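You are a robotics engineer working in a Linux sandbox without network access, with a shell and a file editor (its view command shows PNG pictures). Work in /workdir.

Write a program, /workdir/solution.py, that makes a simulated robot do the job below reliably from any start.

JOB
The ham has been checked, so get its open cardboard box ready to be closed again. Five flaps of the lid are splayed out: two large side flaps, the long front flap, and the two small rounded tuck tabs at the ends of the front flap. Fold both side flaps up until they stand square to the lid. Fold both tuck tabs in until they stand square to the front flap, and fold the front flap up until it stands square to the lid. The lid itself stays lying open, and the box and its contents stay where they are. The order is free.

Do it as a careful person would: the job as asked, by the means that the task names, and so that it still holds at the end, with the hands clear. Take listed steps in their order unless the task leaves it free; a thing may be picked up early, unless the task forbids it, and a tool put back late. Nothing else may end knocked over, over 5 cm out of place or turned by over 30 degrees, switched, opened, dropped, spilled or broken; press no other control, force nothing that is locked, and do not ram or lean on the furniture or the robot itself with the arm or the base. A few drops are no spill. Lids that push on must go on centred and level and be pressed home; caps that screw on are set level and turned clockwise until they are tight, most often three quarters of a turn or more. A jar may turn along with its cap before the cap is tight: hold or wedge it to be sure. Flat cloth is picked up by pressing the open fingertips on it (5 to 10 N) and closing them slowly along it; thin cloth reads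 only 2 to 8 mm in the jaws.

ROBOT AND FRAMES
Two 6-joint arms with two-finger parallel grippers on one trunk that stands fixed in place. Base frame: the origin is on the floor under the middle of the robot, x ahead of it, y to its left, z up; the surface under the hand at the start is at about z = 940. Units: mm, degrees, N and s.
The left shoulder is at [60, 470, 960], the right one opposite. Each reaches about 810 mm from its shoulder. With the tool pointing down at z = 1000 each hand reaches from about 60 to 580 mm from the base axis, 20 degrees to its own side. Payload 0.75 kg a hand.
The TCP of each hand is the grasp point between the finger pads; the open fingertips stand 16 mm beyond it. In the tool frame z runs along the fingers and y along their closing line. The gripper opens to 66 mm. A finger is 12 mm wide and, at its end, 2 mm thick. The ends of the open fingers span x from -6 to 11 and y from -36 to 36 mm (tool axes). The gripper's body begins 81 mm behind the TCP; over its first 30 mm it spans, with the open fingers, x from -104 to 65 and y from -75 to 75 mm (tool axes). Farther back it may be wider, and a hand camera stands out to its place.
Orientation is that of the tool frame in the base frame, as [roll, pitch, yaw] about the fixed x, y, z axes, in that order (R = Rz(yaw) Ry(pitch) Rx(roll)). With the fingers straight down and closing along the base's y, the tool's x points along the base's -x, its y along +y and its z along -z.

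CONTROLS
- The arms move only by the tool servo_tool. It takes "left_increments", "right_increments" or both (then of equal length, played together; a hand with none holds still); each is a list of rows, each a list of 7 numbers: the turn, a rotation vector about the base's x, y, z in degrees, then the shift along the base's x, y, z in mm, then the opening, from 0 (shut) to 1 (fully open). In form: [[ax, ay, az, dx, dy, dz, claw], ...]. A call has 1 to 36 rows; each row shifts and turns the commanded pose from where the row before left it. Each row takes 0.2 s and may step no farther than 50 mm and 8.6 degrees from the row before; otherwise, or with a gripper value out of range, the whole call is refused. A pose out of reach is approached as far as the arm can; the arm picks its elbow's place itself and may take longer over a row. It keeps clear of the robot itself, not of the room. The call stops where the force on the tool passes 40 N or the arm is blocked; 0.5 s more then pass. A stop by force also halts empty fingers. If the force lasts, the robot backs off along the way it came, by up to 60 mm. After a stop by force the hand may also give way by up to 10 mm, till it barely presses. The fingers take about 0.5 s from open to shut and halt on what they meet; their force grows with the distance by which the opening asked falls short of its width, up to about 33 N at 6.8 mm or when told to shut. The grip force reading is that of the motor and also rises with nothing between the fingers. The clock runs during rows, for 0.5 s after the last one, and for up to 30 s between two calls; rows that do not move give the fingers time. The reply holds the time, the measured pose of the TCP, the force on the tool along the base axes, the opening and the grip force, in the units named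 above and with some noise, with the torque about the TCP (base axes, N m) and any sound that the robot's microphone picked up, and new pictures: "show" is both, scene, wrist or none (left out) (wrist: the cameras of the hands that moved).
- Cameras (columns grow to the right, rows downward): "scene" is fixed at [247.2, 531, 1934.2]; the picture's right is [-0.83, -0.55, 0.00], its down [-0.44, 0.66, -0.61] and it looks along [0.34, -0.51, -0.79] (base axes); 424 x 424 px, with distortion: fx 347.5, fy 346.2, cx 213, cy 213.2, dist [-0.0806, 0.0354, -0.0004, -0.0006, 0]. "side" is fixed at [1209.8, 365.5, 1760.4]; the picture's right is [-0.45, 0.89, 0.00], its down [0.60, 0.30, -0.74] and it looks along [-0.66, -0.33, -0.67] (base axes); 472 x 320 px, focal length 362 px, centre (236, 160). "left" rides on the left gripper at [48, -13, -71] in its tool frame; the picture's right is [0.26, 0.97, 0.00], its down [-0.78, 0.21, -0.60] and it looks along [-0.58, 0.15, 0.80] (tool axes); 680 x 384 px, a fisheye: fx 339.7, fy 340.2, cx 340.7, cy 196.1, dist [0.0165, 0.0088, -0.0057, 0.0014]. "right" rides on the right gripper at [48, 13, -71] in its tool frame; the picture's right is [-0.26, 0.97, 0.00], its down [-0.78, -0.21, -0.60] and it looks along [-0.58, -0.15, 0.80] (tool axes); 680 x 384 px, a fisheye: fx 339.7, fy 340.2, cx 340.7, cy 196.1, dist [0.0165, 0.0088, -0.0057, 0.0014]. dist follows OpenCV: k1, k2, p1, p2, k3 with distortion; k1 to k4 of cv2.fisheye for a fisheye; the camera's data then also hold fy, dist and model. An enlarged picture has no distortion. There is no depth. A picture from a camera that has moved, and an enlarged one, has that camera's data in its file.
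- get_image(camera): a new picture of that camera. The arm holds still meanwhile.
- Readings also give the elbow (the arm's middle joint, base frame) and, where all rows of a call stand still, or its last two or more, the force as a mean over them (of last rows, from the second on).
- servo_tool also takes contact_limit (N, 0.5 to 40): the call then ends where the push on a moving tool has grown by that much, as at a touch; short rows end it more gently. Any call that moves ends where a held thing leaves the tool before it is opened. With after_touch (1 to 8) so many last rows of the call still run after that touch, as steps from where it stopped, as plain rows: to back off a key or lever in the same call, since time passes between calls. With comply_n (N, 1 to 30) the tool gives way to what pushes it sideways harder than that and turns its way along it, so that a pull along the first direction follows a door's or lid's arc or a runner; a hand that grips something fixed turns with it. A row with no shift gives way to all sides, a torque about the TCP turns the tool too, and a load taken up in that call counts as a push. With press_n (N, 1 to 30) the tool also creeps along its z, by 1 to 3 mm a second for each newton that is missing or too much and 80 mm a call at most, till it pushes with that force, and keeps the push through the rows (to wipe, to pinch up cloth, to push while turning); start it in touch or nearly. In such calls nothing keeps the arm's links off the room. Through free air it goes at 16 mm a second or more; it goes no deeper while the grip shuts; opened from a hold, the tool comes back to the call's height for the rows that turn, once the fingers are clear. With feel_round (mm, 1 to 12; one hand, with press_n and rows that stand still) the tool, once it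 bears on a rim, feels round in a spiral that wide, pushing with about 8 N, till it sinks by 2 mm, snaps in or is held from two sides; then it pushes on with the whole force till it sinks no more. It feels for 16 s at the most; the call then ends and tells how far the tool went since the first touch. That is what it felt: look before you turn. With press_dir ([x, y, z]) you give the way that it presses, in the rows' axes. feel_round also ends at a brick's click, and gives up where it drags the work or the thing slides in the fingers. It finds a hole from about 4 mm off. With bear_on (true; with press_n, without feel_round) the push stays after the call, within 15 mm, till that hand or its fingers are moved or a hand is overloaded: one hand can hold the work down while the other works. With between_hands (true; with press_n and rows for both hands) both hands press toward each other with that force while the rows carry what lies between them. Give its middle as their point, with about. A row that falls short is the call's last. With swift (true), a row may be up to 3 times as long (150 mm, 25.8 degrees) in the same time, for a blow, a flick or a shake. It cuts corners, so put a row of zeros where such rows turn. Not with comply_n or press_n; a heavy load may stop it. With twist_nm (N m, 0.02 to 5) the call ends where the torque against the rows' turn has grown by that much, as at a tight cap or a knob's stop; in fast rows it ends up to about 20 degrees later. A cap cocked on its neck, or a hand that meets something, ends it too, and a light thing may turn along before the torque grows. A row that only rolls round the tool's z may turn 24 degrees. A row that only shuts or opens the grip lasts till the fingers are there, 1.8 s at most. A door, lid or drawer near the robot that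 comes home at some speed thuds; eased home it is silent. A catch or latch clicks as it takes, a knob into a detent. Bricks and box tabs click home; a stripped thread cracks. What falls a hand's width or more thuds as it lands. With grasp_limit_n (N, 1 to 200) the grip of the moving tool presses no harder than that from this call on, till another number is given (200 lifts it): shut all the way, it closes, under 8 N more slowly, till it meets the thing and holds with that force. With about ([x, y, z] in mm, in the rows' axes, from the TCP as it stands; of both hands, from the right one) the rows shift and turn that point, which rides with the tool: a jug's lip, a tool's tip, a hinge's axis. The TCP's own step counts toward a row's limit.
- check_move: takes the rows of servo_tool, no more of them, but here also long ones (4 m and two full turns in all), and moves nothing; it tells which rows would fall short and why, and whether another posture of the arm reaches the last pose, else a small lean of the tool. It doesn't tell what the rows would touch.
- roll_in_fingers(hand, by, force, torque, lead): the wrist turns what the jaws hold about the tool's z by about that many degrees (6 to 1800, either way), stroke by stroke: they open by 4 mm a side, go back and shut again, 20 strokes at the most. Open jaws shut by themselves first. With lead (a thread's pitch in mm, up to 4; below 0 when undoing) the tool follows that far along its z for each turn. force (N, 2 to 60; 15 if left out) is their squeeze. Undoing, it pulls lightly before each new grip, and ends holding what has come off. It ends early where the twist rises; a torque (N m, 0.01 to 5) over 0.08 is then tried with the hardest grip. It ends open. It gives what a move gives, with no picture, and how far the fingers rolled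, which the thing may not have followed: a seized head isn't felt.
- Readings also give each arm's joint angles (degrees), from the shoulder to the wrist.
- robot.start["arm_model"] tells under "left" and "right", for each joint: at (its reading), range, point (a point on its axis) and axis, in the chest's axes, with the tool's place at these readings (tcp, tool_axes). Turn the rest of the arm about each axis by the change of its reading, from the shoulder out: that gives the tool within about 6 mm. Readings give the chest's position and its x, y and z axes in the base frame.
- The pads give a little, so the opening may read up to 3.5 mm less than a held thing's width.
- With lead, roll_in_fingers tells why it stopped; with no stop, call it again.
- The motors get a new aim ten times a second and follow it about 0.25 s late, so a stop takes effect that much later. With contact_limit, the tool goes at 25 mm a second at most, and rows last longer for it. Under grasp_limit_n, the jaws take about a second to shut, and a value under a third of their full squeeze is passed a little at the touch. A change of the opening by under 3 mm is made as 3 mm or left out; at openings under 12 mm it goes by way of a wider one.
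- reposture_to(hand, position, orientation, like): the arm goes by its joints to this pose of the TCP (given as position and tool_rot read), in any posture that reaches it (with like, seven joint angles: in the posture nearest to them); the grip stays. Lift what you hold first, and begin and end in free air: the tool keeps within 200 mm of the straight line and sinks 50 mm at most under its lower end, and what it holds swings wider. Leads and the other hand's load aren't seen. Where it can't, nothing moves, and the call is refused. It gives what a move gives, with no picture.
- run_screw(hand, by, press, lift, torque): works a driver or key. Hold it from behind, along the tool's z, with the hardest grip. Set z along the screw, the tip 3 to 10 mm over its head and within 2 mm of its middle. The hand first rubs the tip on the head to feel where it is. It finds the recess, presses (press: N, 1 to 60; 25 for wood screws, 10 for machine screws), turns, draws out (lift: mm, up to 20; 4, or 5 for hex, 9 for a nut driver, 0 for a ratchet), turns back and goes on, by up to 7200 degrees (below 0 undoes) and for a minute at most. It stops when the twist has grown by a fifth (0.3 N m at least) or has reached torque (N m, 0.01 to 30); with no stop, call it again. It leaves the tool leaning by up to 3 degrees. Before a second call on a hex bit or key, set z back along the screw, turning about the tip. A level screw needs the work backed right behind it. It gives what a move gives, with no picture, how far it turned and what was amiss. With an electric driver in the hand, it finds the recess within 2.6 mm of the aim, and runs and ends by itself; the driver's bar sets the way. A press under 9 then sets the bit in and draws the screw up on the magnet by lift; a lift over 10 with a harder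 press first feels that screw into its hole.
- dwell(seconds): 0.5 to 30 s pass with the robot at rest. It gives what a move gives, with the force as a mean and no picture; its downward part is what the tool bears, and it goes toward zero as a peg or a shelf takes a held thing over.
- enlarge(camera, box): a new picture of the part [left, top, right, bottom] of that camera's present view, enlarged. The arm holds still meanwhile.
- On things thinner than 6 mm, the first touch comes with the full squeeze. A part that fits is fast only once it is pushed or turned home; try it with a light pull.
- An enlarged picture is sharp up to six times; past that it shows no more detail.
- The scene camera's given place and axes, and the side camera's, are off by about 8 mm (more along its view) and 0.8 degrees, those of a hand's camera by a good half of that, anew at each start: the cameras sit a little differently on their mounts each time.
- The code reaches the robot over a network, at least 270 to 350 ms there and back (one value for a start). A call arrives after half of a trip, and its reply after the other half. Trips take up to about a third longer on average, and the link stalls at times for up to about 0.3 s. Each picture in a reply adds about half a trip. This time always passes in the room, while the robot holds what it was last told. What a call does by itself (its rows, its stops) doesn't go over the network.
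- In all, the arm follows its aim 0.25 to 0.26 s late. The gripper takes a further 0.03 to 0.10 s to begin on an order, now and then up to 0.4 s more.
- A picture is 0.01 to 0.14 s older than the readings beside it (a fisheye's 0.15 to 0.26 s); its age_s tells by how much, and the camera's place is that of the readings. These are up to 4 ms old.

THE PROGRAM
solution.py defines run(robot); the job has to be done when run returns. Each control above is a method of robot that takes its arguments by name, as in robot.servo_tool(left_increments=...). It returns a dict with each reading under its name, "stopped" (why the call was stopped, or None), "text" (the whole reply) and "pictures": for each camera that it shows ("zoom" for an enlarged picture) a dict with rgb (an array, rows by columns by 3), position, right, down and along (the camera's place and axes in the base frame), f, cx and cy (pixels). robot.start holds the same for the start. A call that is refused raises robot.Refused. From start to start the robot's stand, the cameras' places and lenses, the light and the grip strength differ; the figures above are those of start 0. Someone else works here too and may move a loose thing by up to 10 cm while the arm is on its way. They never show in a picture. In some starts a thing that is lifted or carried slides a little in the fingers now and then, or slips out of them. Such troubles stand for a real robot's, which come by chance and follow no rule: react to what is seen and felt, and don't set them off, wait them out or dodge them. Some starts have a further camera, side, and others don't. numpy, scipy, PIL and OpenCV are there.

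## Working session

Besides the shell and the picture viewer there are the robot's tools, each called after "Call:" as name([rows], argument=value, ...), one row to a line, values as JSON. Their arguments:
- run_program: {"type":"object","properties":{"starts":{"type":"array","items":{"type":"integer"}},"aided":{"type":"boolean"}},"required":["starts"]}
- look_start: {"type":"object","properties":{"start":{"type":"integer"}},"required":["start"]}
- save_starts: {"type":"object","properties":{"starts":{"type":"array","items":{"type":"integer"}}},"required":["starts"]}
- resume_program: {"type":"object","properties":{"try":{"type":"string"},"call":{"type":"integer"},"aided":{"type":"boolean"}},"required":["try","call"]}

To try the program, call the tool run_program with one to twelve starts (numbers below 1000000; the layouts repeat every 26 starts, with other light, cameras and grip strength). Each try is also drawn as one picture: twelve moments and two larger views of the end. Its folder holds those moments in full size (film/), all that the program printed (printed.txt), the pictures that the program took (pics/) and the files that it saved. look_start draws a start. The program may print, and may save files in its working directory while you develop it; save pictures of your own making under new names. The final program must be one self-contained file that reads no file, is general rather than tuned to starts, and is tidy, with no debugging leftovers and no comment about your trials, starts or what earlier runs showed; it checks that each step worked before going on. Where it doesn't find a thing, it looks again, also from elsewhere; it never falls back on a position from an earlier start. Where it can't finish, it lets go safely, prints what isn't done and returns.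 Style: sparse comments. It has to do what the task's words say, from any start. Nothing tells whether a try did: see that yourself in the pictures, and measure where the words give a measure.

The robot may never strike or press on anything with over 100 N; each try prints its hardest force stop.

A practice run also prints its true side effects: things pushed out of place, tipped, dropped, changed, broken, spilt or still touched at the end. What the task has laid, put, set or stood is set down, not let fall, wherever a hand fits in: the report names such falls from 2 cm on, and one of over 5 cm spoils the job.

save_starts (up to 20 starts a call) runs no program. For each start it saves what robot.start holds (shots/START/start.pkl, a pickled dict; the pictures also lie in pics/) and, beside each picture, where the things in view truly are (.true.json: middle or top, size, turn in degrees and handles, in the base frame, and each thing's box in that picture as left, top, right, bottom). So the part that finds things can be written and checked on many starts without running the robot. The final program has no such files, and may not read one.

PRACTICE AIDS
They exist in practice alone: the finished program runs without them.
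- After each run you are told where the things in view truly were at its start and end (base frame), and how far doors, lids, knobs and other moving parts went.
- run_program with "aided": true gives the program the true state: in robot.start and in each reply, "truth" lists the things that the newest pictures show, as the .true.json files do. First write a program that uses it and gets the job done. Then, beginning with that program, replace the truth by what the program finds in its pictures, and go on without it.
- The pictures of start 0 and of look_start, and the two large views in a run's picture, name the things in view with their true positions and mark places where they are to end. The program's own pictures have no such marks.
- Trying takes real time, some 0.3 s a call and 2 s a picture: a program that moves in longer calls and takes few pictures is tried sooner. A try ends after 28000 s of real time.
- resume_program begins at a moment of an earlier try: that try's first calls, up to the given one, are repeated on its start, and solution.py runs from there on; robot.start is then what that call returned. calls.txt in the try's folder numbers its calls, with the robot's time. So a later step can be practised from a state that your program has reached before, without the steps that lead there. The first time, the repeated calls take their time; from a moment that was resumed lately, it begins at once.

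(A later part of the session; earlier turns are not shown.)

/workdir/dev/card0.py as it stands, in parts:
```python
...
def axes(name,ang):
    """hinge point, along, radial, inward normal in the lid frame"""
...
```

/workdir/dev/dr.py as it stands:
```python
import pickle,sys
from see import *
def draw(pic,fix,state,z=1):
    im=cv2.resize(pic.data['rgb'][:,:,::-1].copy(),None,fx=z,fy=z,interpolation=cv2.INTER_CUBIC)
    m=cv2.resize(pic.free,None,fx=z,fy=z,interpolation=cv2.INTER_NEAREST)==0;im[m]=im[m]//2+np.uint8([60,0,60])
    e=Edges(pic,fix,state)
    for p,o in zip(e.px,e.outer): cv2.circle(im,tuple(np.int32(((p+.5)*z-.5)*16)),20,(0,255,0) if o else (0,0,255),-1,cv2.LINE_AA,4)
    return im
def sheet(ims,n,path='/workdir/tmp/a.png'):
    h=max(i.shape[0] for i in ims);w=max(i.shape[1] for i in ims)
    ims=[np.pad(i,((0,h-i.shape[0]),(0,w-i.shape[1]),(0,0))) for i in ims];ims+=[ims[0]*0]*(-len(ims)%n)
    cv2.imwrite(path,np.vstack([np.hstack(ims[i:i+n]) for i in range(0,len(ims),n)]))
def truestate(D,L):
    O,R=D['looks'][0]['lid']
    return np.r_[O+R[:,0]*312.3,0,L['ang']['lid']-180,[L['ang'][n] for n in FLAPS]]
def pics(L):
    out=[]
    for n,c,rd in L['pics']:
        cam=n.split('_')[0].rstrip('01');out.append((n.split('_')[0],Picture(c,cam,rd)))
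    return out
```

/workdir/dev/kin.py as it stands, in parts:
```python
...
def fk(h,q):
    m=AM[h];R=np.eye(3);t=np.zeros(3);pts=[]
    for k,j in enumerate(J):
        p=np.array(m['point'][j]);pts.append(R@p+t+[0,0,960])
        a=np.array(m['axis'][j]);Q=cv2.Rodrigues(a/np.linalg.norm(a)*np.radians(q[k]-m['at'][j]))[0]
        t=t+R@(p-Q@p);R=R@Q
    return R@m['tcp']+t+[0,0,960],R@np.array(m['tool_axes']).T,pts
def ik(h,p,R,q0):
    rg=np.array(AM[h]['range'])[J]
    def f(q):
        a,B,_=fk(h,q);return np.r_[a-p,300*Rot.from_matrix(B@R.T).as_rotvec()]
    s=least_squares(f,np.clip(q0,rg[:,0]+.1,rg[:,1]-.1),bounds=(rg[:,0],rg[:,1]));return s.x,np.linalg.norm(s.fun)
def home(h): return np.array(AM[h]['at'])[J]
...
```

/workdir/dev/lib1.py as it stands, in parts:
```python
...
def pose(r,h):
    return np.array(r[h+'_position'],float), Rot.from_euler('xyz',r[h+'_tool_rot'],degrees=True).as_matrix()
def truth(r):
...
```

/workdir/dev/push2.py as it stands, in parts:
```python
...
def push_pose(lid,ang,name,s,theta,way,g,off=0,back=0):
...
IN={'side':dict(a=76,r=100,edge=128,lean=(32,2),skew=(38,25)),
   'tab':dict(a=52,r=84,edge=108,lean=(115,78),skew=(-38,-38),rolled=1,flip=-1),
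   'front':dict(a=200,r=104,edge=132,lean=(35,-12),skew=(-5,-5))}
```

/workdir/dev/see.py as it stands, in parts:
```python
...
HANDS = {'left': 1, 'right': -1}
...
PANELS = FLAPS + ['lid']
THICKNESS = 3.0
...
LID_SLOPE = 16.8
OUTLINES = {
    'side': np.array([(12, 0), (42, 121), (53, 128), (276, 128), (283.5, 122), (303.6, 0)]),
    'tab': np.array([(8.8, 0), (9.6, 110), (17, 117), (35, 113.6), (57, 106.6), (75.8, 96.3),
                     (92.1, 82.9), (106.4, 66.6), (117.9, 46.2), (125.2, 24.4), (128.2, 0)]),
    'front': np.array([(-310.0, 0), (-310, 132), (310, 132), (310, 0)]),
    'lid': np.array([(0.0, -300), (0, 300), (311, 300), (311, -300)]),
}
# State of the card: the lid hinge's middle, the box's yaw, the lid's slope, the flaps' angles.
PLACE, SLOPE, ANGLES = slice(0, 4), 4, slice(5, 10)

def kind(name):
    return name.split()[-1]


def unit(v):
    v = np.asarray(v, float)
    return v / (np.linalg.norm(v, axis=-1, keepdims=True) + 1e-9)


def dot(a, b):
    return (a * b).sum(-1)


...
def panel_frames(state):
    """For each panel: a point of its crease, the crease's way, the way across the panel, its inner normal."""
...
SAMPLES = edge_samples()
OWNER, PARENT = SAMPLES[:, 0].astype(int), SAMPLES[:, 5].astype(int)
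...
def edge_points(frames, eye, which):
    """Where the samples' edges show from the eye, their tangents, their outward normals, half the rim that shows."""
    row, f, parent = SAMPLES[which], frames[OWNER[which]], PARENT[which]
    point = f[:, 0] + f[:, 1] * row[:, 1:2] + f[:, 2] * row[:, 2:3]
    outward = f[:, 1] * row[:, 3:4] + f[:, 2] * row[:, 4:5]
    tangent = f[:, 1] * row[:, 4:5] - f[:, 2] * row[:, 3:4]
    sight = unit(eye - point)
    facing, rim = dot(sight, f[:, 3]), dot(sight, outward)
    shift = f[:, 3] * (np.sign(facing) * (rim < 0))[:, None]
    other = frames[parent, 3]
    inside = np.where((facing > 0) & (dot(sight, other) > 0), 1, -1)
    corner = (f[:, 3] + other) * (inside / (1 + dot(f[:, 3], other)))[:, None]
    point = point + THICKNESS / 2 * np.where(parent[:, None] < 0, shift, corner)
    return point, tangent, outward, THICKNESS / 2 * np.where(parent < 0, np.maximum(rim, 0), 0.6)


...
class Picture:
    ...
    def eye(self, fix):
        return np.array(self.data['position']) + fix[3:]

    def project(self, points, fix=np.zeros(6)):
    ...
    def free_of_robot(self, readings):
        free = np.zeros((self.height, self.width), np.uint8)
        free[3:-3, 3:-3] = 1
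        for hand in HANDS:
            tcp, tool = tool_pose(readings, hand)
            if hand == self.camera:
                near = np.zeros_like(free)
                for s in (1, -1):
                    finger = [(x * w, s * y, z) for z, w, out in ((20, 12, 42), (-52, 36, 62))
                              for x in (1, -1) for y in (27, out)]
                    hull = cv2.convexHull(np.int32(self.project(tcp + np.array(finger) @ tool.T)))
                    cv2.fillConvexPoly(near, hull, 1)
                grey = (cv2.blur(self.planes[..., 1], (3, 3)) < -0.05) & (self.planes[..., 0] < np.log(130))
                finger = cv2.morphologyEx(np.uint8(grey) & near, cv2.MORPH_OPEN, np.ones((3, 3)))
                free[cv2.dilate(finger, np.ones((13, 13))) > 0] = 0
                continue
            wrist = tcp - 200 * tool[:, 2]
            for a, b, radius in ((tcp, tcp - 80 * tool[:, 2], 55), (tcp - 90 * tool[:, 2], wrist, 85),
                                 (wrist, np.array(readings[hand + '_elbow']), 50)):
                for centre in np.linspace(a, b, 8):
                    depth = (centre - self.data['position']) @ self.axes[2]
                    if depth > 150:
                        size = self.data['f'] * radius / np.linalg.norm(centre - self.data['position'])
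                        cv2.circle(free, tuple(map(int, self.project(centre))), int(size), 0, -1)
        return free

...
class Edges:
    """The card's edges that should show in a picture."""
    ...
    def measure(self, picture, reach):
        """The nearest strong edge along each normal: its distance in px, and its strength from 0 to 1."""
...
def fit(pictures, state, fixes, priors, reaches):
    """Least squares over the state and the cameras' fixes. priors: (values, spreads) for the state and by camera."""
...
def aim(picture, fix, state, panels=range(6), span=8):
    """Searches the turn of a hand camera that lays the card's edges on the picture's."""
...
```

```bash
cd /workdir; for r in runs/012_* runs/013_*; do echo $r; grep -E "RESULT" $r/printed.txt | awk '{printf "%s%s:%s(r%s) ", substr($2,1,1),substr($3,1,1),$(NF-4),$(NF-2)} END {print ""}'; done; cd dev; cat > t2.py <<'E'
from dr import *
import glob
np.set_printoptions(precision=1,suppress=True,linewidth=200)
OUT={}
for r in sorted(glob.glob('../runs/01[23]_*')):
  D=pickle.load(open(r+'/data.pkl','rb'));fixes={};al=[]
  for k,L in enumerate(D['looks']):
    P=pics(L);st=truestate(D,L)
    pri={'state':(st,np.array([.1,.1,.1,.01,.01]+[.01]*5))}
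    for key,p in P:
        fixes[key]=aim(p,fixes.get(key,np.zeros(6)),st,span=9 if p.camera in HANDS else 2)
        pri[key]=(np.zeros(6),np.array([5,5,5,15,15,15.]) if p.camera in HANDS else np.array([.8,.8,.8,8,8,8]))
    s,fixes,d,f=fit(P,st,fixes,pri,[8,6,4,3,2,1.5,1,1]);al.append(dict(fixes))
  OUT[r]=al;print(r)
  for key in fixes:
    a=np.array([f[key] for f in al]);print('  ',key.ljust(7),np.median(a,0),a.std(0),a[0])
pickle.dump(OUT,open('../tmp/fixes.pkl','wb'))
E
python3 t2.py
```

```text
runs/012_start0
ls:-3.5(r91) rs:-2.6(r90) ls:-5.1(r89) rs:-3.0(r88) fg:-4.7(r86) fg:-0.6(r99) fg:0.5(r104) lt:-6.4(r79) rt:-6.5(r78) lt:-8.1(r78) rt:-6.8(r78) 
runs/012_start7
ls:-1.1(r92) rs:-0.4(r92) ls:-0.2(r99) rs:-0.3(r82) fg:-0.5(r87) fg:0.1(r98) fg:-0.6(r101) lt:-4.2(r79) rt:-2.0(r78) lt:-4.4(r78) rt:-1.7(r79) 
runs/013_start12
ls:-0.4(r87) rs:-6.8(r88) ls:-1.0(r91) rs:-7.3(r92) fg:-1.3(r92) fg:-1.3(r99) fg:-0.1(r102) lt:-2.1(r78) rt:-11.5(r77) lt:-3.2(r80) rt:-11.3(r77) 
runs/013_start14
ls:-2.7(r90) rs:1.5(r88) ls:-4.3(r90) rs:-0.9(r90) fg:-5.8(r84) fg:-2.1(r98) fg:-0.2(r103) lt:-4.9(r78) rt:2.2(r78) lt:-7.0(r77) rt:-0.1(r78) 
runs/013_start15
ls:-6.0(r88) rs:-7.7(r86) ls:-5.3(r93) rs:-8.2(r94) fg:-2.9(r87) fg:-1.9(r100) fg:-2.0(r102) lt:-8.6(r77) rt:-12.4(r77) lt:-8.5(r78) rt:-12.4(r77) 
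runs/013_start2
ls:2.4(r93) rs:-4.3(r90) ls:2.4(r94) rs:-4.6(r90) fg:-0.8(r86) fg:0.2(r95) fg:1.1(r103) lt:2.3(r77) rt:-6.5(r77) lt:1.1(r78) rt:-6.4(r79) 
runs/013_start5
ls:-13.6(r89) rs:2.8(r93) ls:-10.8(r93) rs:3.8(r88) fg:-8.9(r81) fg:-3.9(r98) fg:-6.0(r103) lt:-22.3(r77) rt:4.6(r79) lt:-24.3(r75) rt:6.4(r77) 
runs/013_start9
ls:4.3(r89) rs:1.3(r93) ls:5.0(r98) rs:1.5(r85) fg:0.0(r89) fg:0.1(r101) fg:0.2(r104) lt:8.5(r79) rt:0.5(r79) lt:7.9(r79) rt:0.3(r78) 
../runs/012_start0
   left1   [ 2.4 -3.  -0.8 -3.7  4.9 -2.6] [0.3 0.3 0.2 1.7 2.  2.9] [ 2.8 -2.7 -0.5 -6.2  1.2  0.4]
   right1  [-1.8  0.2  2.4  4.5  5.3 -6.2] [0.2 0.2 0.2 1.4 1.9 2.6] [-2.3  0.2  2.1  2.4  8.9 -2.9]
   left0   [ 2.1 -2.1 -0.6 -0.3  4.   2.3] [0.1 0.5 0.2 1.3 0.3 3.1] [ 2.1 -2.1 -0.7 -0.2  3.6  2.3]
   right0  [-1.6  0.5  2.7 -0.5  4.7 -5.8] [0.1 0.4 0.1 1.4 0.3 2.6] [-1.6  0.6  2.7 -0.1  4.9 -5.8]
   scene   [-0.9 -0.2 -0.2  1.   2.6  1.1] [0.1 0.3 0.  4.1 1.4 3. ] [-1.  -0.2 -0.3  4.3  4.6  1.1]
   side    [-0.1  0.  -0.   2.8 -1.2 -1. ] [0.1 0.2 0.1 1.8 1.4 2. ] [ 0.  -0.2 -0.1  1.6 -3.2  3.4]
../runs/012_start7
   left1   [ 3.2  0.2 -2.3  1.8 -1.  -4.2] [0.2 0.4 0.2 1.3 1.8 3.4] [ 3.1  0.4 -2.3  0.2 -1.  -2.7]
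   right1  [ 0.1  0.9  2.2  2.9 -2.4 -6.8] [0.2 0.4 0.2 1.6 1.9 4.1] [-0.2  1.1  1.7  0.6  0.7 -4.3]
   left0   [ 2.5 -0.4 -2.5  3.4  0.6 -1.8] [0.1 0.5 0.  1.6 0.4 3.1] [ 2.4 -0.2 -2.5  3.6 -0.1 -1.8]
   right0  [-0.   0.7  2.3  4.4 -1.6 -5.9] [0.1 0.4 0.1 1.4 0.6 2. ] [-0.   0.8  2.3  4.4 -0.9 -5.9]
   scene   [ 0.5 -0.2  0.1 -7.4  0.5  2.9] [0.1 0.1 0.  1.2 0.7 1.4] [ 0.4 -0.3  0.1 -7.7  1.8  4.7]
   side    [ 0.3 -0.  -0.4  1.8 -4.1 -1.1] [0.1 0.1 0.  1.7 0.5 2.8] [ 0.2 -0.  -0.3  1.8 -4.1 -1.3]
../runs/013_start12
   left1   [ 0.3 -1.  -0.2  4.1  3.3  6.2] [0.3 0.3 0.2 1.5 2.  3.7] [ 0.8 -1.   0.3  1.8 -1.   6.9]
   right1  [-1.5 -0.5 -0.7  4.   1.9 -5.1] [0.3 0.5 0.2 2.  2.  5.2] [-2.1 -0.5 -1.2  1.1  6.3 -3.1]
   left0   [ 0.8 -0.9  0.4  0.  -2.6  5. ] [0.1 0.4 0.  1.3 0.2 2.5] [ 0.9 -0.9  0.4 -0.1 -2.9  5. ]
   right0  [-1.5  1.  -0.7  3.3  2.2 -3. ] [0.1 0.4 0.1 1.2 0.6 2.4] [-1.5  0.9 -0.6  3.1  2.8 -5.3]
   scene   [-0.4 -0.3  0.1 -3.4  5.7 -6.6] [0.1 0.1 0.  1.1 0.8 1.2] [-0.3 -0.3  0.1 -3.4  5.7 -6. ]
   side    [-0.2  0.3 -0.3 -2.1 -4.3  0.8] [0.1 0.2 0.1 3.6 2.2 3. ] [ 0.   0.4 -0.2  3.6 -8.6  0.8]
../runs/013_start14
   left1   [ 1.2 -3.1  0.3  5.7 -2.1  0.5] [0.3 0.3 0.2 2.3 2.2 4.1] [ 1.5 -2.8  0.7  4.6 -6.2  4.2]
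   right1  [ 0.3 -2.7 -1.   1.5  1.2  5.7] [0.2 0.8 0.2 3.6 2.2 9.2] [ 0.3 -2.8 -1.1  1.5  2.8  5.7]
   left0   [ 1.8 -2.2  1.1 -1.1 -9.5  0.3] [0.1 0.3 0.2 1.1 0.6 2.1] [  1.9  -2.4   1.   -1.4 -10.8   0.3]
   right0  [-0.2 -3.4 -1.6  2.6  5.3  7.7] [0.1 0.3 0.1 1.  0.5 2.3] [-0.2 -3.4 -1.5  2.9  6.1  5.8]
   scene   [ 0.2 -0.9 -0.5 -0.1 -3.4 -9.2] [0.1 0.1 0.1 1.  1.5 1.3] [ 0.3 -1.  -0.6 -0.1 -5.9 -6.9]
   side    [ 0.1 -0.1 -0.1 -3.  -3.7 -2.2] [0.1 0.1 0.  1.2 0.2 1.9] [ 0.2  0.2 -0.1 -1.  -3.6 -6.5]
../runs/013_start15
   left1   [ 0.6  0.1  2.7  8.  -0.4  2. ] [0.2 0.4 0.2 1.2 1.6 4.1] [ 0.8  0.8  2.8  7.2 -2.6  7.4]
   right1  [-1.4 -0.5 -1.9  8.2  9.1 -6. ] [0.3 0.4 0.3 2.1 2.4 4.9] [-2.  -0.3 -2.2  5.5 13.2 -3.5]
   left0   [ 0.1  1.4  2.4  1.7 -7.3  1.2] [0.1 0.3 0.1 0.8 0.3 2.3] [ 0.1  1.4  2.3  1.9 -7.9  1.2]
   right0  [-2.1  0.7 -2.1  0.6 10.2 -7.7] [0.1 0.3 0.2 0.9 0.3 1.8] [-2.2  0.7 -2.   0.7 10.3 -7.7]
   scene   [  0.5   0.1  -0.2   0.9  -2.3 -12.4] [0.1 0.2 0.  2.6 1.1 2.8] [ 0.5  0.4 -0.3  5.5 -1.  -8.4]
   side    [ 0.  -0.3  0.1  7.3  0.8  5.3] [0.1 0.1 0.  1.7 1.5 1.8] [-0.  -0.4  0.2  7.3  2.3  6.6]
../runs/013_start2
   left1   [ 0.5 -1.5 -2.   5.2 -2.  -4. ] [0.2 0.3 0.2 1.5 1.9 3.3] [ 0.7 -1.2 -1.6  3.1 -5.4  0.7]
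   right1  [ 0.3  1.1 -3.2 -4.   7.9 -1.2] [0.2 0.4 0.2 2.  1.6 4.5] [ 0.3  1.4 -3.2 -6.5  7.9  1.5]
   left0   [ 0.4 -2.  -1.6  1.  -6.8 -2.6] [0.  0.3 0.1 1.1 0.3 2. ] [ 0.4 -1.9 -1.7  1.  -7.  -2.6]
   right0  [ 0.8  2.2 -2.6 -3.4 -2.4 -2. ] [0.1 0.4 0.1 1.3 0.4 2.8] [ 0.8  2.3 -2.5 -2.7 -2.7 -2.8]
   scene   [-0.   0.   0.5  8.4 -6.6  3.5] [0.  0.1 0.  0.9 0.7 1. ] [-0.1  0.2  0.5 10.5 -4.9  2.2]
   side    [-0.3  0.2  0.1  6.5 -4.7 -4.5] [0.1 0.2 0.1 1.5 1.2 2. ] [-0.3 -0.   0.1  5.3 -5.7 -1.7]
../runs/013_start5
   left1   [ 6.7  1.5 -2.2 -2.8 10.9  1.5] [0.4 0.2 0.3 1.6 2.  2.9] [ 6.9  1.5 -2.2 -4.2  9.2  3.4]
   right1  [ 5.   1.9 -2.1 -0.9 -5.6 -2.5] [0.2 0.3 0.4 2.2 2.  3.5] [ 4.8  2.3 -2.4 -4.2 -2.3  1.9]
   left0   [ 5.7  2.  -3.2  2.7  7.   5.3] [0.1 0.3 0.3 0.7 0.5 2. ] [ 5.7  2.2 -3.4  3.8  6.3  5.3]
   right0  [ 5.   2.2 -1.4  1.9 -6.4 -1.8] [0.2 0.4 0.2 1.5 0.4 2.4] [ 5.   2.3 -1.6  2.2 -6.2 -1.8]
   scene   [-0.3  0.2  0.2 -5.3 -6.4 -1.1] [0.1 0.2 0.1 1.8 1.6 1.3] [-0.2  0.2  0.2 -5.3 -7.3 -1.3]
   side    [ -0.1   0.3  -0.4   4.7 -12.7   0.6] [0.1 0.2 0.1 3.5 1.5 3. ] [  0.1   0.3  -0.3   5.3 -13.9  -5.1]
../runs/013_start9
   left1   [-0.7 -2.  -4.  -1.   4.7 -0.9] [0.3 0.3 0.3 1.9 2.1 3.3] [-0.6 -1.7 -3.3 -3.6  1.   3.5]
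   right1  [ 0.1 -0.4  0.5 -1.4  1.8  0.8] [0.2 0.3 0.2 1.4 1.7 3.5] [ 0.1 -0.2  0.4 -3.1  2.2  3. ]
   left0   [-0.7 -2.7 -3.3  0.9  0.9  3.4] [0.1 0.3 0.2 0.9 0.4 1.9] [-0.8 -2.7 -3.3  0.9  0.4  3.4]
   right0  [ 0.3 -0.8  0.8 -0.5 -1.9  3.1] [0.1 0.3 0.1 1.  0.4 2.4] [ 0.5 -0.7  0.8  0.6 -1.4  1. ]
   scene   [-0.4 -0.1  0.1  7.3 -1.  -7.5] [0.1 0.1 0.  2.6 1.6 1.5] [-0.3 -0.1  0.1  7.3 -3.3 -6.7]
   side    [-0.3  0.5  0.  -0.5  4.2 -6. ] [0.1 0.2 0.1 3.7 1.8 3.2] [-0.2  0.7 -0.   6.1  2.9 -4.4]
```

```bash
cd /workdir/dev; cat > t3.py <<'E'
from kin import *
from push2 import *
import glob,re
from lib1 import pose
np.set_printoptions(precision=1,suppress=True,linewidth=200)
FX=pickle.load(open('../tmp/fixes.pkl','rb'))
def jac(h,q,P):
    p,R,_=fk(h,q);c=[]
    for d in np.eye(6)*.01:
        p2,R2,_=fk(h,q+d);w=Rot.from_matrix(R2@R.T).as_rotvec(degrees=True)/.01
        c.append(np.r_[w,(p2-p)/.01+np.cross(np.radians(w),P-p)])
    return np.array(c).T
cases=[]
for r,al in FX.items():
    D=pickle.load(open(r+'/data.pkl','rb'));L=D['looks'][0]
    res=[l.split() for l in open(r+'/printed.txt') if l.startswith('RESULT')]
    fh='left' if L['lid'][0][1]>-10 else 'right'
    for h,s in (('left',1),('right',-1)):
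        obs=[]
        for n,c,rd in L['pics'][:4]:
            if n.startswith(h):
                q=np.array(rd[h+'_joint angles'])[J];p,R=pose(rd,h)
                obs.append((jac(h,q,c['position']),R,al[0][n],c['position']-p))
        tg=[]
        for name,k in ((h+' side',2),('front',6),(h+' tab',8)):
            if name=='front' and h!=fh: continue
            o=[float(x[-5]) for x in res if ' '.join(x[1:3]).startswith(name)][-1]
            Lk=D['looks'][k];p,R=push_pose(Lk['lid'],Lk['ang'],name,s,0,1,IN[name.split()[-1]])
            q,e=ik(h,p,R,home(h));H,a,rr,m=axes(name,Lk['ang']);g=IN[name.split()[-1]]
            tip=Lk['lid'][0]+Lk['lid'][1]@(H+a*g['a']*(s if name=='front' else 1)+rr*g['r'])
            tg.append((name,jac(h,q,tip),R,tip-p,Lk['lid'][1]@m,-o))
        cases.append((r,h,obs,tg))
pickle.dump(cases,open('../tmp/cases.pkl','wb'))
def evalm(sj,sm=(.45,4.5),sn=(.3,2.),verbose=False):
    E=[];ll=0
    for r,h,obs,tg in cases:
        A=np.vstack([np.hstack([Jq,np.kron(np.eye(2),R)]) for Jq,R,f,_ in obs]);y=np.concatenate([o[2] for o in obs])
        S=np.diag(np.r_[sj,[sm[0]]*3,[sm[1]]*3]**2);Nn=np.diag(np.tile(np.repeat(sn,3),2)**2)
        C=A@S@A.T+Nn;x=S@A.T@np.linalg.solve(C,y);ll+=-.5*(y@np.linalg.solve(C,y)+np.linalg.slogdet(C)[1])
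        e=[(n,m@Jq[3:]@x[:6],o) for n,Jq,R,lv,m,o in tg];E+=e
        if verbose: print(r[-7:],h[0],x,' '.join('%s %.1f/%.1f'%(n[-4:],a,b) for n,a,b in e))
    out=''
    for k in('side','front','tab'):
        d=np.array([(b,b-a) for n,a,b in E if n.endswith(k)]);out+=' %s raw %.1f+-%.1f res %.1f+-%.1f'%(k,d[:,0].mean(),d[:,0].std(),d[:,1].mean(),d[:,1].std())
    print(sj,sm,round(ll,1),out)
evalm([1,1,1,2,2,2],verbose=True)
for sj in ([.3,.3,.3,2,2,2],[.5,.5,.5,2,2,2],[2]*6,[1.5]*6,[1]*6,[.5,1,1,2,2,2],[.3,.5,.5,1.5,1.5,1.5]):
    for sm in ((.45,4.5),(.3,2.5),(1,2.5)): evalm(sj,sm)
E
python3 t3.py
```

```text
_start0 l [ 1.  -0.4 -0.  -2.5 -0.6 -1.  -0.6 -0.4  0.   5.  -1.4  0. ] side 3.8/5.1 ront 2.3/-0.5  tab 6.6/8.1
_start0 r [ 0.7  1.  -0.4 -0.8  0.8 -2.1  0.1 -0.3 -0.2 -2.6  4.8 -0.6] side 6.7/3.0  tab 8.3/6.8
_start7 l [ 0.5  0.7 -0.2 -0.7  0.6 -2.7 -0.3  0.2  0.1  0.4 -0.3 -1.5] side 3.5/0.2  tab 5.9/4.4
_start7 r [-0.1  0.7 -0.2  1.   0.7 -1.7 -0.  -0.1 -0.1  1.7  0.   0. ] side 2.3/0.3 ront -3.0/0.6  tab 1.9/1.7
start12 l [ 0.4 -0.  -0.5 -1.1 -0.2  0.2 -0.2  0.1 -0.  -2.9  0.3 -1.4] side 1.7/1.0 ront 2.9/0.1  tab 2.3/3.2
start12 r [ 1.2  1.  -0.4 -2.6  0.4  1.3  0.3 -0.3  0.1  0.   1.6 -0.3] side 8.0/7.3  tab 9.8/11.3
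start14 l [ 1.3 -0.6  0.2 -2.8 -1.5  0.9 -0.4  0.1 -0.  -5.8 -2.5  3.4] side 5.4/4.3 ront 3.3/0.2  tab 7.0/7.0
start14 r [ 0.9 -0.6 -0.2 -1.2 -2.1  1.4  0.6  0.3  0.1 -0.9 -1.3  1.7] side 4.1/0.9  tab 2.9/0.1
start15 l [ 0.4  0.8 -0.7 -1.5  1.2  2.6 -0.4 -0.  -0.1 -8.1  2.6 -2. ] side 3.0/5.3 ront 0.8/2.0  tab 3.9/8.5
start15 r [ 1.6  1.  -0.3 -3.4 -0.1  2.6  0.2  0.2  0.1 -4.7  4.5  2. ] side 10.3/8.2  tab 12.0/12.4
_start2 l [ 0.4 -0.1  0.1  0.2 -1.  -1.6 -0.5  0.   0.1 -2.8 -2.6  2.3] side 3.0/-2.4 ront -0.3/-1.1  tab 2.5/-1.1
_start2 r [ 0.5  1.1 -0.9 -0.9  1.4  3.5  0.1 -0.1  0.2  3.2  3.2 -4.6] side 6.5/4.6  tab 6.0/6.4
_start5 l [ 1.1  1.2 -1.1 -3.6  3.8 -3.4 -0.4  0.1  0.1  1.2  4.  -6. ] side 7.0/10.8 ront -2.3/6.0  tab 14.8/24.3
_start5 r [-1.4  0.5 -0.6  3.7  1.   2.6 -0.3 -0.5  0.2  4.6 -3.3 -2.4] side -4.5/-3.8  tab -8.5/-6.4
_start9 l [-0.1 -0.7  0.   1.9 -1.4 -3.  -0.2 -0.1  0.2  3.2 -0.8  0.9] side 1.2/-5.0  tab -1.0/-7.9
_start9 r [ 0.   0.2 -0.5  0.7  0.1 -0.5  0.3  0.  -0.   2.2  1.  -1.9] side 2.1/-1.5 ront 0.6/-0.2  tab 1.3/-0.3
[1, 1, 1, 2, 2, 2] (0.45, 4.5) -245.6  side raw 2.4+-4.3 res -1.6+-2.6 front raw 0.9+-2.1 res 0.3+-3.7 tab raw 4.9+-7.5 res 0.2+-3.5
[0.3, 0.3, 0.3, 2, 2, 2] (0.45, 4.5) -258.9  side raw 2.4+-4.3 res 1.4+-4.7 front raw 0.9+-2.1 res 0.1+-4.6 tab raw 4.9+-7.5 res 3.1+-5.4
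[0.3, 0.3, 0.3, 2, 2, 2] (0.3, 2.5) -265.4  side raw 2.4+-4.3 res 1.1+-4.4 front raw 0.9+-2.1 res 0.0+-4.5 tab raw 4.9+-7.5 res 2.8+-5.2
[0.3, 0.3, 0.3, 2, 2, 2] (1, 2.5) -277.1  side raw 2.4+-4.3 res 0.9+-4.3 front raw 0.9+-2.1 res 0.5+-4.3 tab raw 4.9+-7.5 res 2.7+-5.2
[0.5, 0.5, 0.5, 2, 2, 2] (0.45, 4.5) -247.6  side raw 2.4+-4.3 res 0.0+-3.5 front raw 0.9+-2.1 res 0.4+-4.3 tab raw 4.9+-7.5 res 1.7+-4.3
[0.5, 0.5, 0.5, 2, 2, 2] (0.3, 2.5) -249.0  side raw 2.4+-4.3 res -0.3+-3.4 front raw 0.9+-2.1 res 0.3+-4.0 tab raw 4.9+-7.5 res 1.4+-4.2
[0.5, 0.5, 0.5, 2, 2, 2] (1, 2.5) -261.6  side raw 2.4+-4.3 res -0.5+-3.4 front raw 0.9+-2.1 res 0.7+-3.9 tab raw 4.9+-7.5 res 1.2+-4.1
[2, 2, 2, 2, 2, 2] (0.45, 4.5) -261.6  side raw 2.4+-4.3 res -2.5+-2.4 front raw 0.9+-2.1 res -0.0+-3.2 tab raw 4.9+-7.5 res -0.7+-3.2
[2, 2, 2, 2, 2, 2] (0.3, 2.5) -259.8  side raw 2.4+-4.3 res -2.5+-3.2 front raw 0.9+-2.1 res -0.2+-2.9 tab raw 4.9+-7.5 res -0.7+-3.7
[2, 2, 2, 2, 2, 2] (1, 2.5) -272.5  side raw 2.4+-4.3 res -2.8+-3.1 front raw 0.9+-2.1 res 0.1+-2.8 tab raw 4.9+-7.5 res -0.9+-3.6
[1.5, 1.5, 1.5, 1.5, 1.5, 1.5] (0.45, 4.5) -257.8  side raw 2.4+-4.3 res -2.1+-2.7 front raw 0.9+-2.1 res 0.2+-3.6 tab raw 4.9+-7.5 res -0.2+-3.6
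[1.5, 1.5, 1.5, 1.5, 1.5, 1.5] (0.3, 2.5) -257.6  side raw 2.4+-4.3 res -2.2+-3.2 front raw 0.9+-2.1 res -0.1+-3.2 tab raw 4.9+-7.5 res -0.4+-3.9
[1.5, 1.5, 1.5, 1.5, 1.5, 1.5] (1, 2.5) -268.0  side raw 2.4+-4.3 res -2.4+-3.2 front raw 0.9+-2.1 res 0.3+-3.0 tab raw 4.9+-7.5 res -0.6+-3.8
[1, 1, 1, 1, 1, 1] (0.45, 4.5) -272.6  side raw 2.4+-4.3 res -1.2+-3.6 front raw 0.9+-2.1 res 0.4+-4.2 tab raw 4.9+-7.5 res 0.6+-4.6
[1, 1, 1, 1, 1, 1] (0.3, 2.5) -278.8  side raw 2.4+-4.3 res -1.4+-3.7 front raw 0.9+-2.1 res 0.2+-3.8 tab raw 4.9+-7.5 res 0.4+-4.5
[1, 1, 1, 1, 1, 1] (1, 2.5) -278.7  side raw 2.4+-4.3 res -1.6+-3.4 front raw 0.9+-2.1 res 0.5+-3.5 tab raw 4.9+-7.5 res 0.2+-4.3
[0.5, 1, 1, 2, 2, 2] (0.45, 4.5) -249.7  side raw 2.4+-4.3 res -0.4+-3.3 front raw 0.9+-2.1 res -0.1+-3.7 tab raw 4.9+-7.5 res 1.5+-4.2
[0.5, 1, 1, 2, 2, 2] (0.3, 2.5) -251.6  side raw 2.4+-4.3 res -0.7+-3.2 front raw 0.9+-2.1 res -0.3+-3.4 tab raw 4.9+-7.5 res 1.1+-4.0
[0.5, 1, 1, 2, 2, 2] (1, 2.5) -263.9  side raw 2.4+-4.3 res -0.9+-3.1 front raw 0.9+-2.1 res 0.1+-3.3 tab raw 4.9+-7.5 res 1.0+-3.9
[0.3, 0.5, 0.5, 1.5, 1.5, 1.5] (0.45, 4.5) -258.2  side raw 2.4+-4.3 res 1.3+-4.7 front raw 0.9+-2.1 res -0.0+-4.4 tab raw 4.9+-7.5 res 3.1+-5.6
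[0.3, 0.5, 0.5, 1.5, 1.5, 1.5] (0.3, 2.5) -265.7  side raw 2.4+-4.3 res 1.0+-4.4 front raw 0.9+-2.1 res -0.2+-4.2 tab raw 4.9+-7.5 res 2.7+-5.3
[0.3, 0.5, 0.5, 1.5, 1.5, 1.5] (1, 2.5) -274.7  side raw 2.4+-4.3 res 0.8+-4.3 front raw 0.9+-2.1 res 0.2+-4.0 tab raw 4.9+-7.5 res 2.6+-5.2
```

```bash
cd /workdir/dev; python3 - <<'E'
s=open('see.py').read()
a=s.index("                near = np.zeros_like(free)");b=s.index("                continue\n            wrist")
s=s[:a]+"""                for s in (1, -1):
                    tip = [(x, s * y, 18) for x in (-8, 12) for y in (30, 38)]
                    root = [(x, s * y, -52) for x in (-32, 32) for y in (31, 58)]
                    corners = self.project(tcp + np.array(tip + root) @ tool.T)
                    cv2.fillConvexPoly(free, cv2.convexHull(np.int32(corners)), 0)
"""+s[b:]
open('see.py','w').write(s)
E
cat > t4.py <<'E'
from dr import *
import glob
ims=[]
for r in sorted(glob.glob('../runs/01[23]_*')):
  D=pickle.load(open(r+'/data.pkl','rb'));FX=pickle.load(open('../tmp/fixes.pkl','rb'))[r]
  L=D['looks'][8]
  for key,p in pics(L)[2:4]: ims.append(draw(p,FX[8][key],truestate(D,L),.75))
sheet(ims,4)
E
python3 t4.py
cat > cal.py <<'E'
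from dr import *
import glob,see
np.set_printoptions(precision=2,suppress=True,linewidth=200)
FX=pickle.load(open('../tmp/fixes.pkl','rb'))
# groups
gid=[];tt=[]
for k,name in enumerate(PANELS):
    c=OUTLINES[kind(name)]
    for row in SAMPLES[OWNER==k]:
        for i,(a,b) in enumerate(zip(c,np.roll(c,-1,0))):
            t=(row[1:3]-a)@(b-a)/((b-a)@(b-a))
            if 0<t<1 and np.linalg.norm(a+t*(b-a)-row[1:3])<1e-6: gid.append((kind(name),i));tt.append(t);break
tt=np.array(tt);G=sorted(set(gid));gi=np.array([G.index(g) for g in gid])
NP=len(G)*6
Htot=np.zeros((NP,NP));btot=np.zeros(NP);sq=0;cnt=0
for r in FX:
    D=pickle.load(open(r+'/data.pkl','rb'));blocks=[];keys=[]
    for k,L in enumerate(D['looks']):
        P=pics(L);st=truestate(D,L)
        pri={'state':(st,np.array([.01,.01,.01,.001,.001]+[.001]*5))}
        for key,p in P: pri[key]=(np.zeros(6),np.array([5,5,5,15,15,15.]) if p.camera in HANDS else np.array([.8,.8,.8,8,8,8]))
        s,fixes,d,f=fit(P,st,FX[r][k],pri,[2,1.5,1]);FX[r][k]=fixes
        fr=panel_frames(st)
        for key,p in P:
            fix=fixes[key];e=Edges(p,fix,st)
            if len(e.which)<5: continue
            off,stg=e.measure(p,1.5);row=SAMPLES[e.which];f=fr[OWNER[e.which]]
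            out=f[:,1]*row[:,3:4]+f[:,2]*row[:,4:5]
            dn=lambda v:dot(p.project(e.point+v*.01,fix)-e.px,e.normal)/.01
            jo,jm=dn(out),dn(f[:,3]);t=tt[e.which];Jm=np.zeros((len(row),NP));ii=np.arange(len(row))
            sight=unit(p.eye(fix)-e.point);par=PARENT[e.which]
            outer=(par>=0)&~((dot(sight,f[:,3])>0)&(dot(sight,fr[par,3])>0))
            base=gi[e.which]*6+3*outer
            Jm[ii,base]=jo;Jm[ii,base+1]=jo*(2*t-1)*(par<0);Jm[ii,base+2]=jm
            Jc=np.array([dot(p.project(e.point,fix+d)-e.px,e.normal)/.01 for d in .01*np.eye(6)]).T
            ck=(key,k) if p.camera in HANDS else (key,0)
            if ck not in keys: keys.append(ck)
            noise=np.hypot(.7,e.rim);w=stg*e.length/4/noise**2/(1+(off/(noise+1))**2)**2
            sq+=(w*off**2).sum();cnt+=w.sum()
            blocks.append((keys.index(ck),Jm,Jc,off+Jc@(fix-FX[r][ck[1]][key]),w))
    for c in range(len(keys)):
        Jm,Jc,y,w=(np.concatenate([b[i] for b in blocks if b[0]==c]) for i in(1,2,3,4))
        A=Jc.T@(Jc*w[:,None])+np.eye(6)*1e-3;B=Jm.T@(Jc*w[:,None])
        Htot+=Jm.T@(Jm*w[:,None])-B@np.linalg.solve(A,B.T);btot+=Jm.T@(w*y)-B@np.linalg.solve(A,Jc.T@(w*y))
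pickle.dump(FX,open('../tmp/fixes.pkl','wb'))
x=np.linalg.solve(Htot+np.eye(NP)*3,btot);sd=np.sqrt(np.diag(np.linalg.inv(Htot+np.eye(NP)*3)))
print('rms',np.sqrt(sq/cnt),'->',np.sqrt((sq-x@btot)/cnt))
for g,v,s in zip(G,x.reshape(-1,6),sd.reshape(-1,6)): print(g,OUTLINES[g[0]][g[1]],v,s[[0,2]])
pickle.dump((G,Htot,btot,x),open('../tmp/cal.pkl','wb'))
E
time python3 cal.py
```

```text
rms 0.5552432191878492 -> 0.4689259525773922
('front', 1) [-310.  132.] [-0.56 -0.06  1.16  0.    0.    0.  ] [0.07 0.07]
('front', 3) [310.   0.] [-0.09  0.    0.39 -1.42  0.   -0.47] [0.07 0.06]
('lid', 2) [311. 300.] [0.7  0.17 0.65 0.   0.   0.  ] [0.11 0.1 ]
('side', 0) [12.  0.] [-0.12 -0.13 -0.23  0.    0.    0.  ] [0.07 0.07]
('side', 1) [ 42. 121.] [-1.02  0.03  0.03  0.    0.    0.  ] [0.14 0.15]
('side', 2) [ 53. 128.] [-0.35  0.09  0.19  0.    0.    0.  ] [0.08 0.06]
('side', 3) [276. 128.] [-0.39  0.   -0.34  0.    0.    0.  ] [0.2  0.21]
('side', 4) [283.5 122. ] [0.01 0.1  0.05 0.   0.   0.  ] [0.11 0.07]
('side', 5) [303.6   0. ] [ 0.08  0.   -0.3  -0.64  0.   -0.03] [0.09 0.09]
('tab', 0) [8.8 0. ] [ 0.59 -0.12 -0.15  0.    0.    0.  ] [0.07 0.06]
('tab', 1) [  9.6 110. ] [-0.32 -0.   -0.27  0.    0.    0.  ] [0.16 0.12]
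('tab', 2) [ 17. 117.] [-1.66 -0.01 -0.34  0.    0.    0.  ] [0.13 0.14]
('tab', 3) [ 35.  113.6] [-1.72 -0.22 -0.22  0.    0.    0.  ] [0.13 0.17]
('tab', 4) [ 57.  106.6] [-1.83  0.05  0.01  0.    0.    0.  ] [0.13 0.18]
('tab', 5) [75.8 96.3] [-1.68  0.22 -0.03  0.    0.    0.  ] [0.13 0.17]
('tab', 6) [92.1 82.9] [-1.37  0.25  0.18  0.    0.    0.  ] [0.12 0.15]
('tab', 7) [106.4  66.6] [-0.8   0.38  0.17  0.    0.    0.  ] [0.12 0.13]
('tab', 8) [117.9  46.2] [-0.33  0.03  0.53  0.    0.    0.  ] [0.11 0.12]
('tab', 9) [125.2  24.4] [-0.32 -0.09  0.77  0.    0.    0.  ] [0.1  0.12]
('tab', 10) [128.2   0. ] [0.03 0.   0.2  0.45 0.   0.3 ] [0.09 0.09]
real	0m12.666s
user	0m24.719s
sys	0m0.188s
```

View /workdir/tmp/a.png

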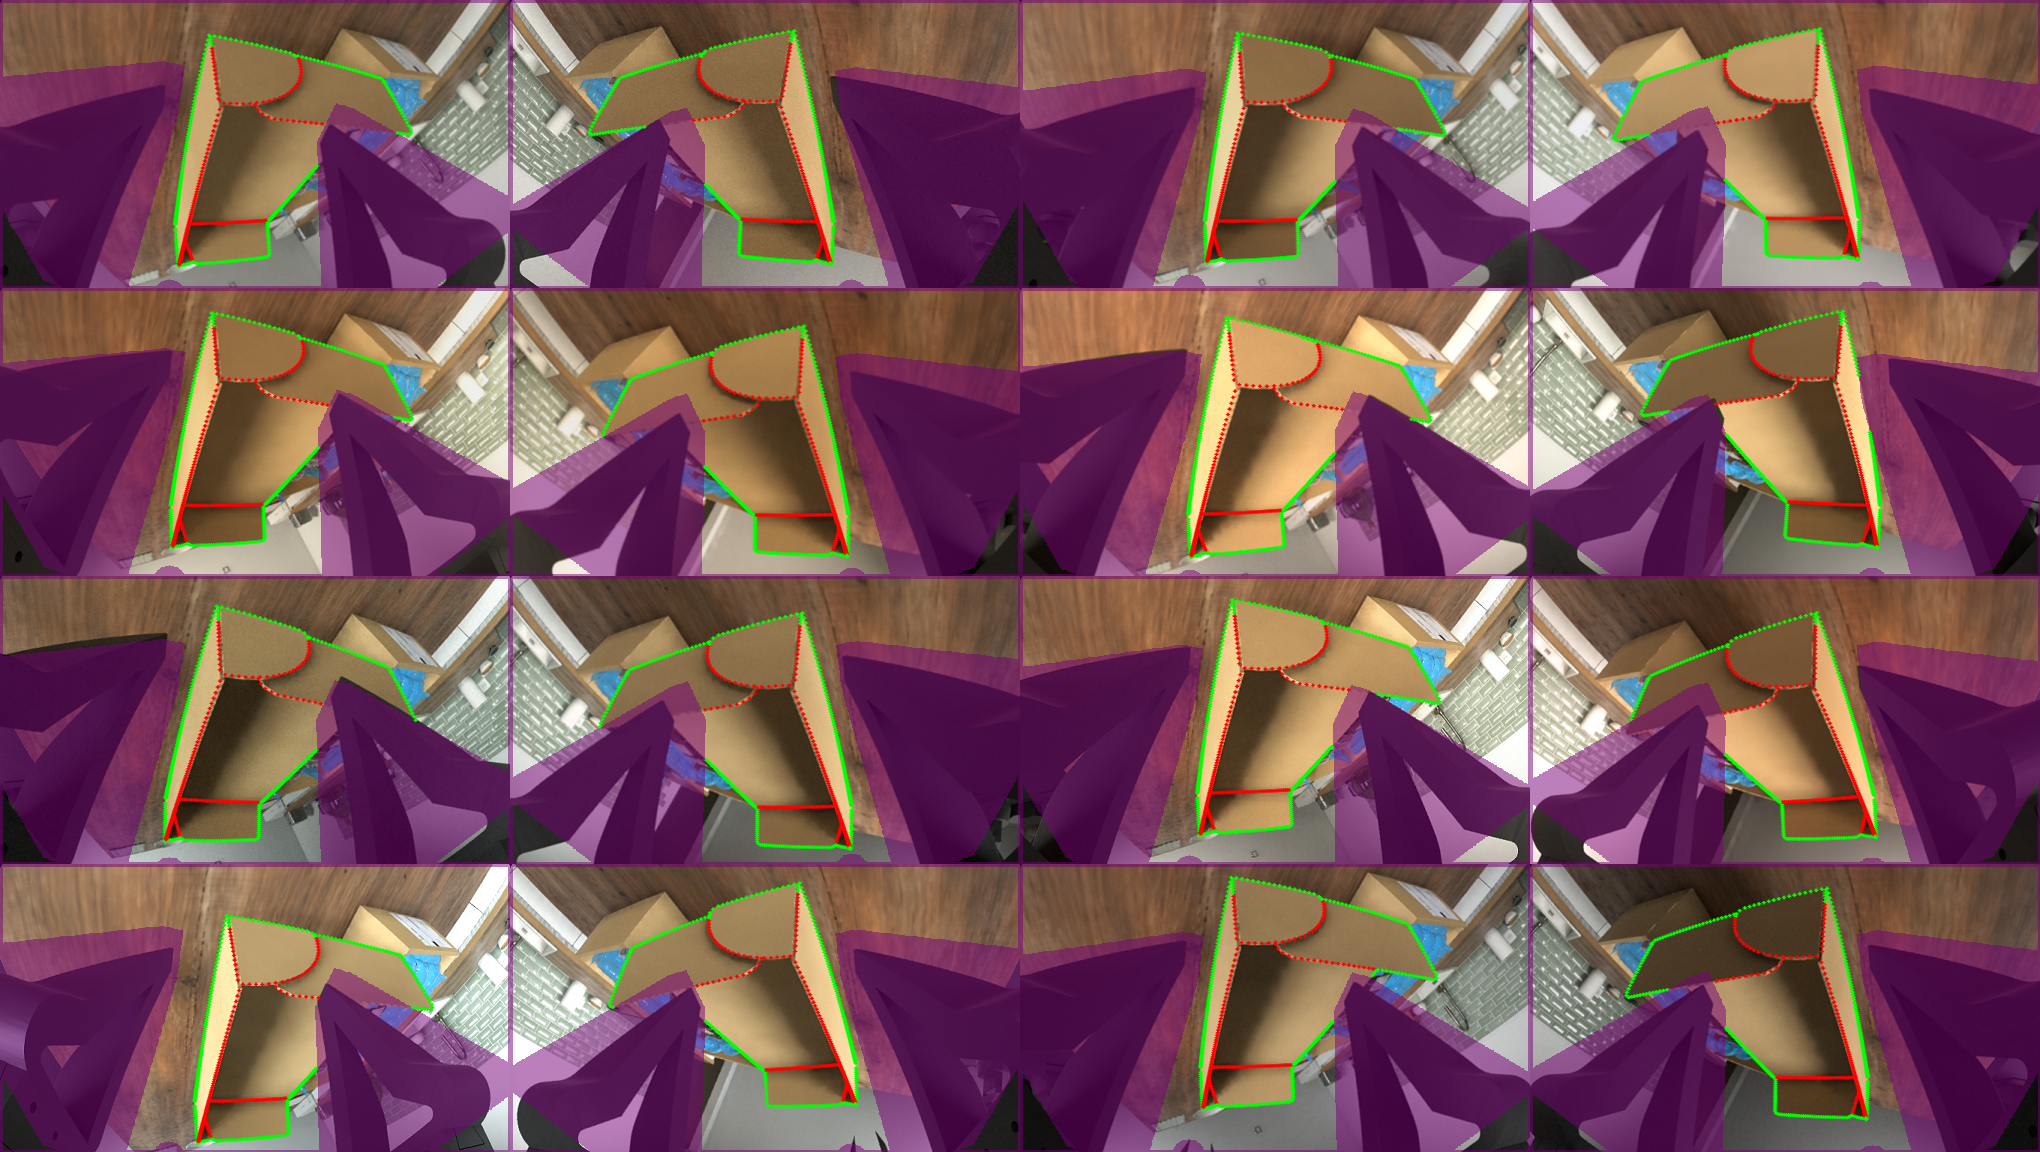

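```bash
cd /workdir/dev; cat > upd.py <<'E'
from see import *
import pickle
G,H,b,x=pickle.load(open('../tmp/cal.pkl','rb'));x=x.reshape(-1,6)
for k in('side','tab'):
    c=OUTLINES[k];n=unit(np.roll(c,-1,0)-c)[:,::-1]*(-1,1);new=[]
    for i in range(len(c)):
        j=(i-1)%len(c);last=len(c)-1
        a=0 if j==last else x[G.index((k,j))][0]+x[G.index((k,j))][1];bb=0 if i==last else x[G.index((k,i))][0]-x[G.index((k,i))][1]
        A=np.array([n[j],n[i]]);new.append(c[i]+np.linalg.solve(A.T@A+.02*np.eye(2),A.T@[a,bb]))
    print(k,[tuple(map(float,np.round(v,1))) for v in new])
E
python3 upd.py
```

```text
side [(12.0, 0.0), (42.0, 119.8), (54.0, 127.5), (275.7, 127.7), (283.5, 121.5), (303.7, 0.0)]
tab [(8.1, 0.0), (9.2, 109.2), (16.0, 115.6), (35.0, 112.0), (56.4, 104.8), (74.5, 94.9), (90.8, 82.1), (105.4, 66.1), (117.6, 45.9), (125.0, 24.2), (127.8, -0.0)]
```

```bash
cd /workdir/dev; python3 - <<'E'
s=open('see.py').read()
a=s.index("OUTLINES = {");b=s.index("# State of the card")
s=s[:a]+"""OUTLINES = {
    'side': np.array([(12, 0), (42, 120), (53.5, 127.6), (275.7, 127.6), (283.5, 121.5), (303.7, 0)]),
    'tab': np.array([(8.1, 0), (9.2, 109.2), (16, 115.6), (35, 112), (56.4, 104.8), (74.5, 94.9),
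                     (90.8, 82.1), (105.4, 66.1), (117.6, 45.9), (125, 24.2), (127.8, 0)]),
    'front': np.array([(-310, 0), (-310, 131.4), (310, 131.4), (310, 0)]),
    'lid': np.array([(0, -300), (0, 300), (311.7, 300), (311.7, -300)]),
}
INSET = np.array([0, 0, 0, 0, 1.2, 0.5])  # of each panel's middle plane from its crease
"""+s[b:]
s=s.replace("""    corner = (f[:, 3] + other) * (inside / (1 + dot(f[:, 3], other)))[:, None]
    point = point + THICKNESS / 2 * np.where(parent[:, None] < 0, shift, corner)
""","""    corner = (f[:, 3] + other) * (inside / (1 + dot(f[:, 3], other)))[:, None]
    point = point + np.where(parent[:, None] < 0, THICKNESS / 2 * shift + INSET[OWNER[which], None] * f[:, 3],
                             THICKNESS / 2 * corner)
""").replace("> 0), 1, -1)\n    corner","> 0), 1, -0.6)\n    corner")
open('see.py','w').write(s)
E
python3 cal.py; python3 upd.py
```

```text
rms 0.5053803247901305 -> 0.4725016892841321
('front', 1) [-310.   131.4] [-0.25 -0.05  0.19  0.    0.    0.  ] [0.07 0.06]
('front', 3) [310.   0.] [-0.04  0.    0.21 -1.03  0.   -1.04] [0.07 0.06]
('lid', 2) [311.7 300. ] [0.1  0.17 0.24 0.   0.   0.  ] [0.11 0.1 ]
('side', 0) [12.  0.] [-0.02 -0.05 -0.17  0.    0.    0.  ] [0.07 0.07]
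('side', 1) [ 42. 120.] [-0.62 -0.02  0.02  0.    0.    0.  ] [0.13 0.14]
('side', 2) [ 53.5 127.6] [-0.23  0.09  0.24  0.    0.    0.  ] [0.08 0.06]
('side', 3) [275.7 127.6] [-0.35 -0.   -0.31  0.    0.    0.  ] [0.19 0.2 ]
('side', 4) [283.5 121.5] [-0.21  0.06  0.08  0.    0.    0.  ] [0.11 0.07]
('side', 5) [303.7   0. ] [ 0.12  0.   -0.23  0.07  0.   -0.32] [0.09 0.08]
('tab', 0) [8.1 0. ] [ 0.21  0.01 -0.21  0.    0.    0.  ] [0.07 0.06]
('tab', 1) [  9.2 109.2] [-0.16 -0.   -0.33  0.    0.    0.  ] [0.15 0.12]
('tab', 2) [ 16.  115.6] [-0.67  0.01 -0.34  0.    0.    0.  ] [0.11 0.13]
('tab', 3) [ 35. 112.] [-0.63 -0.08 -0.25  0.    0.    0.  ] [0.11 0.15]
('tab', 4) [ 56.4 104.8] [-0.65  0.05 -0.1   0.    0.    0.  ] [0.11 0.15]
('tab', 5) [74.5 94.9] [-0.66  0.05 -0.06  0.    0.    0.  ] [0.11 0.15]
('tab', 6) [90.8 82.1] [-0.64  0.1   0.12  0.    0.    0.  ] [0.11 0.15]
('tab', 7) [105.4  66.1] [-0.47  0.15  0.1   0.    0.    0.  ] [0.12 0.13]
('tab', 8) [117.6  45.9] [-0.26  0.01  0.48  0.    0.    0.  ] [0.11 0.12]
('tab', 9) [125.   24.2] [-0.19 -0.1   0.69  0.    0.    0.  ] [0.11 0.13]
('tab', 10) [127.8   0. ] [0.2  0.   0.13 0.91 0.   0.11] [0.09 0.09]
side [(12.0, 0.0), (41.9, 119.2), (54.1, 127.3), (275.3, 127.5), (283.3, 121.2), (303.5, -0.0)]
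tab [(7.9, 0.0), (9.0, 108.8), (15.6, 115.0), (35.1, 111.4), (56.1, 104.2), (73.9, 94.5), (90.1, 81.8), (104.8, 65.9), (117.4, 45.7), (124.9, 23.8), (127.5, -0.0)]
```

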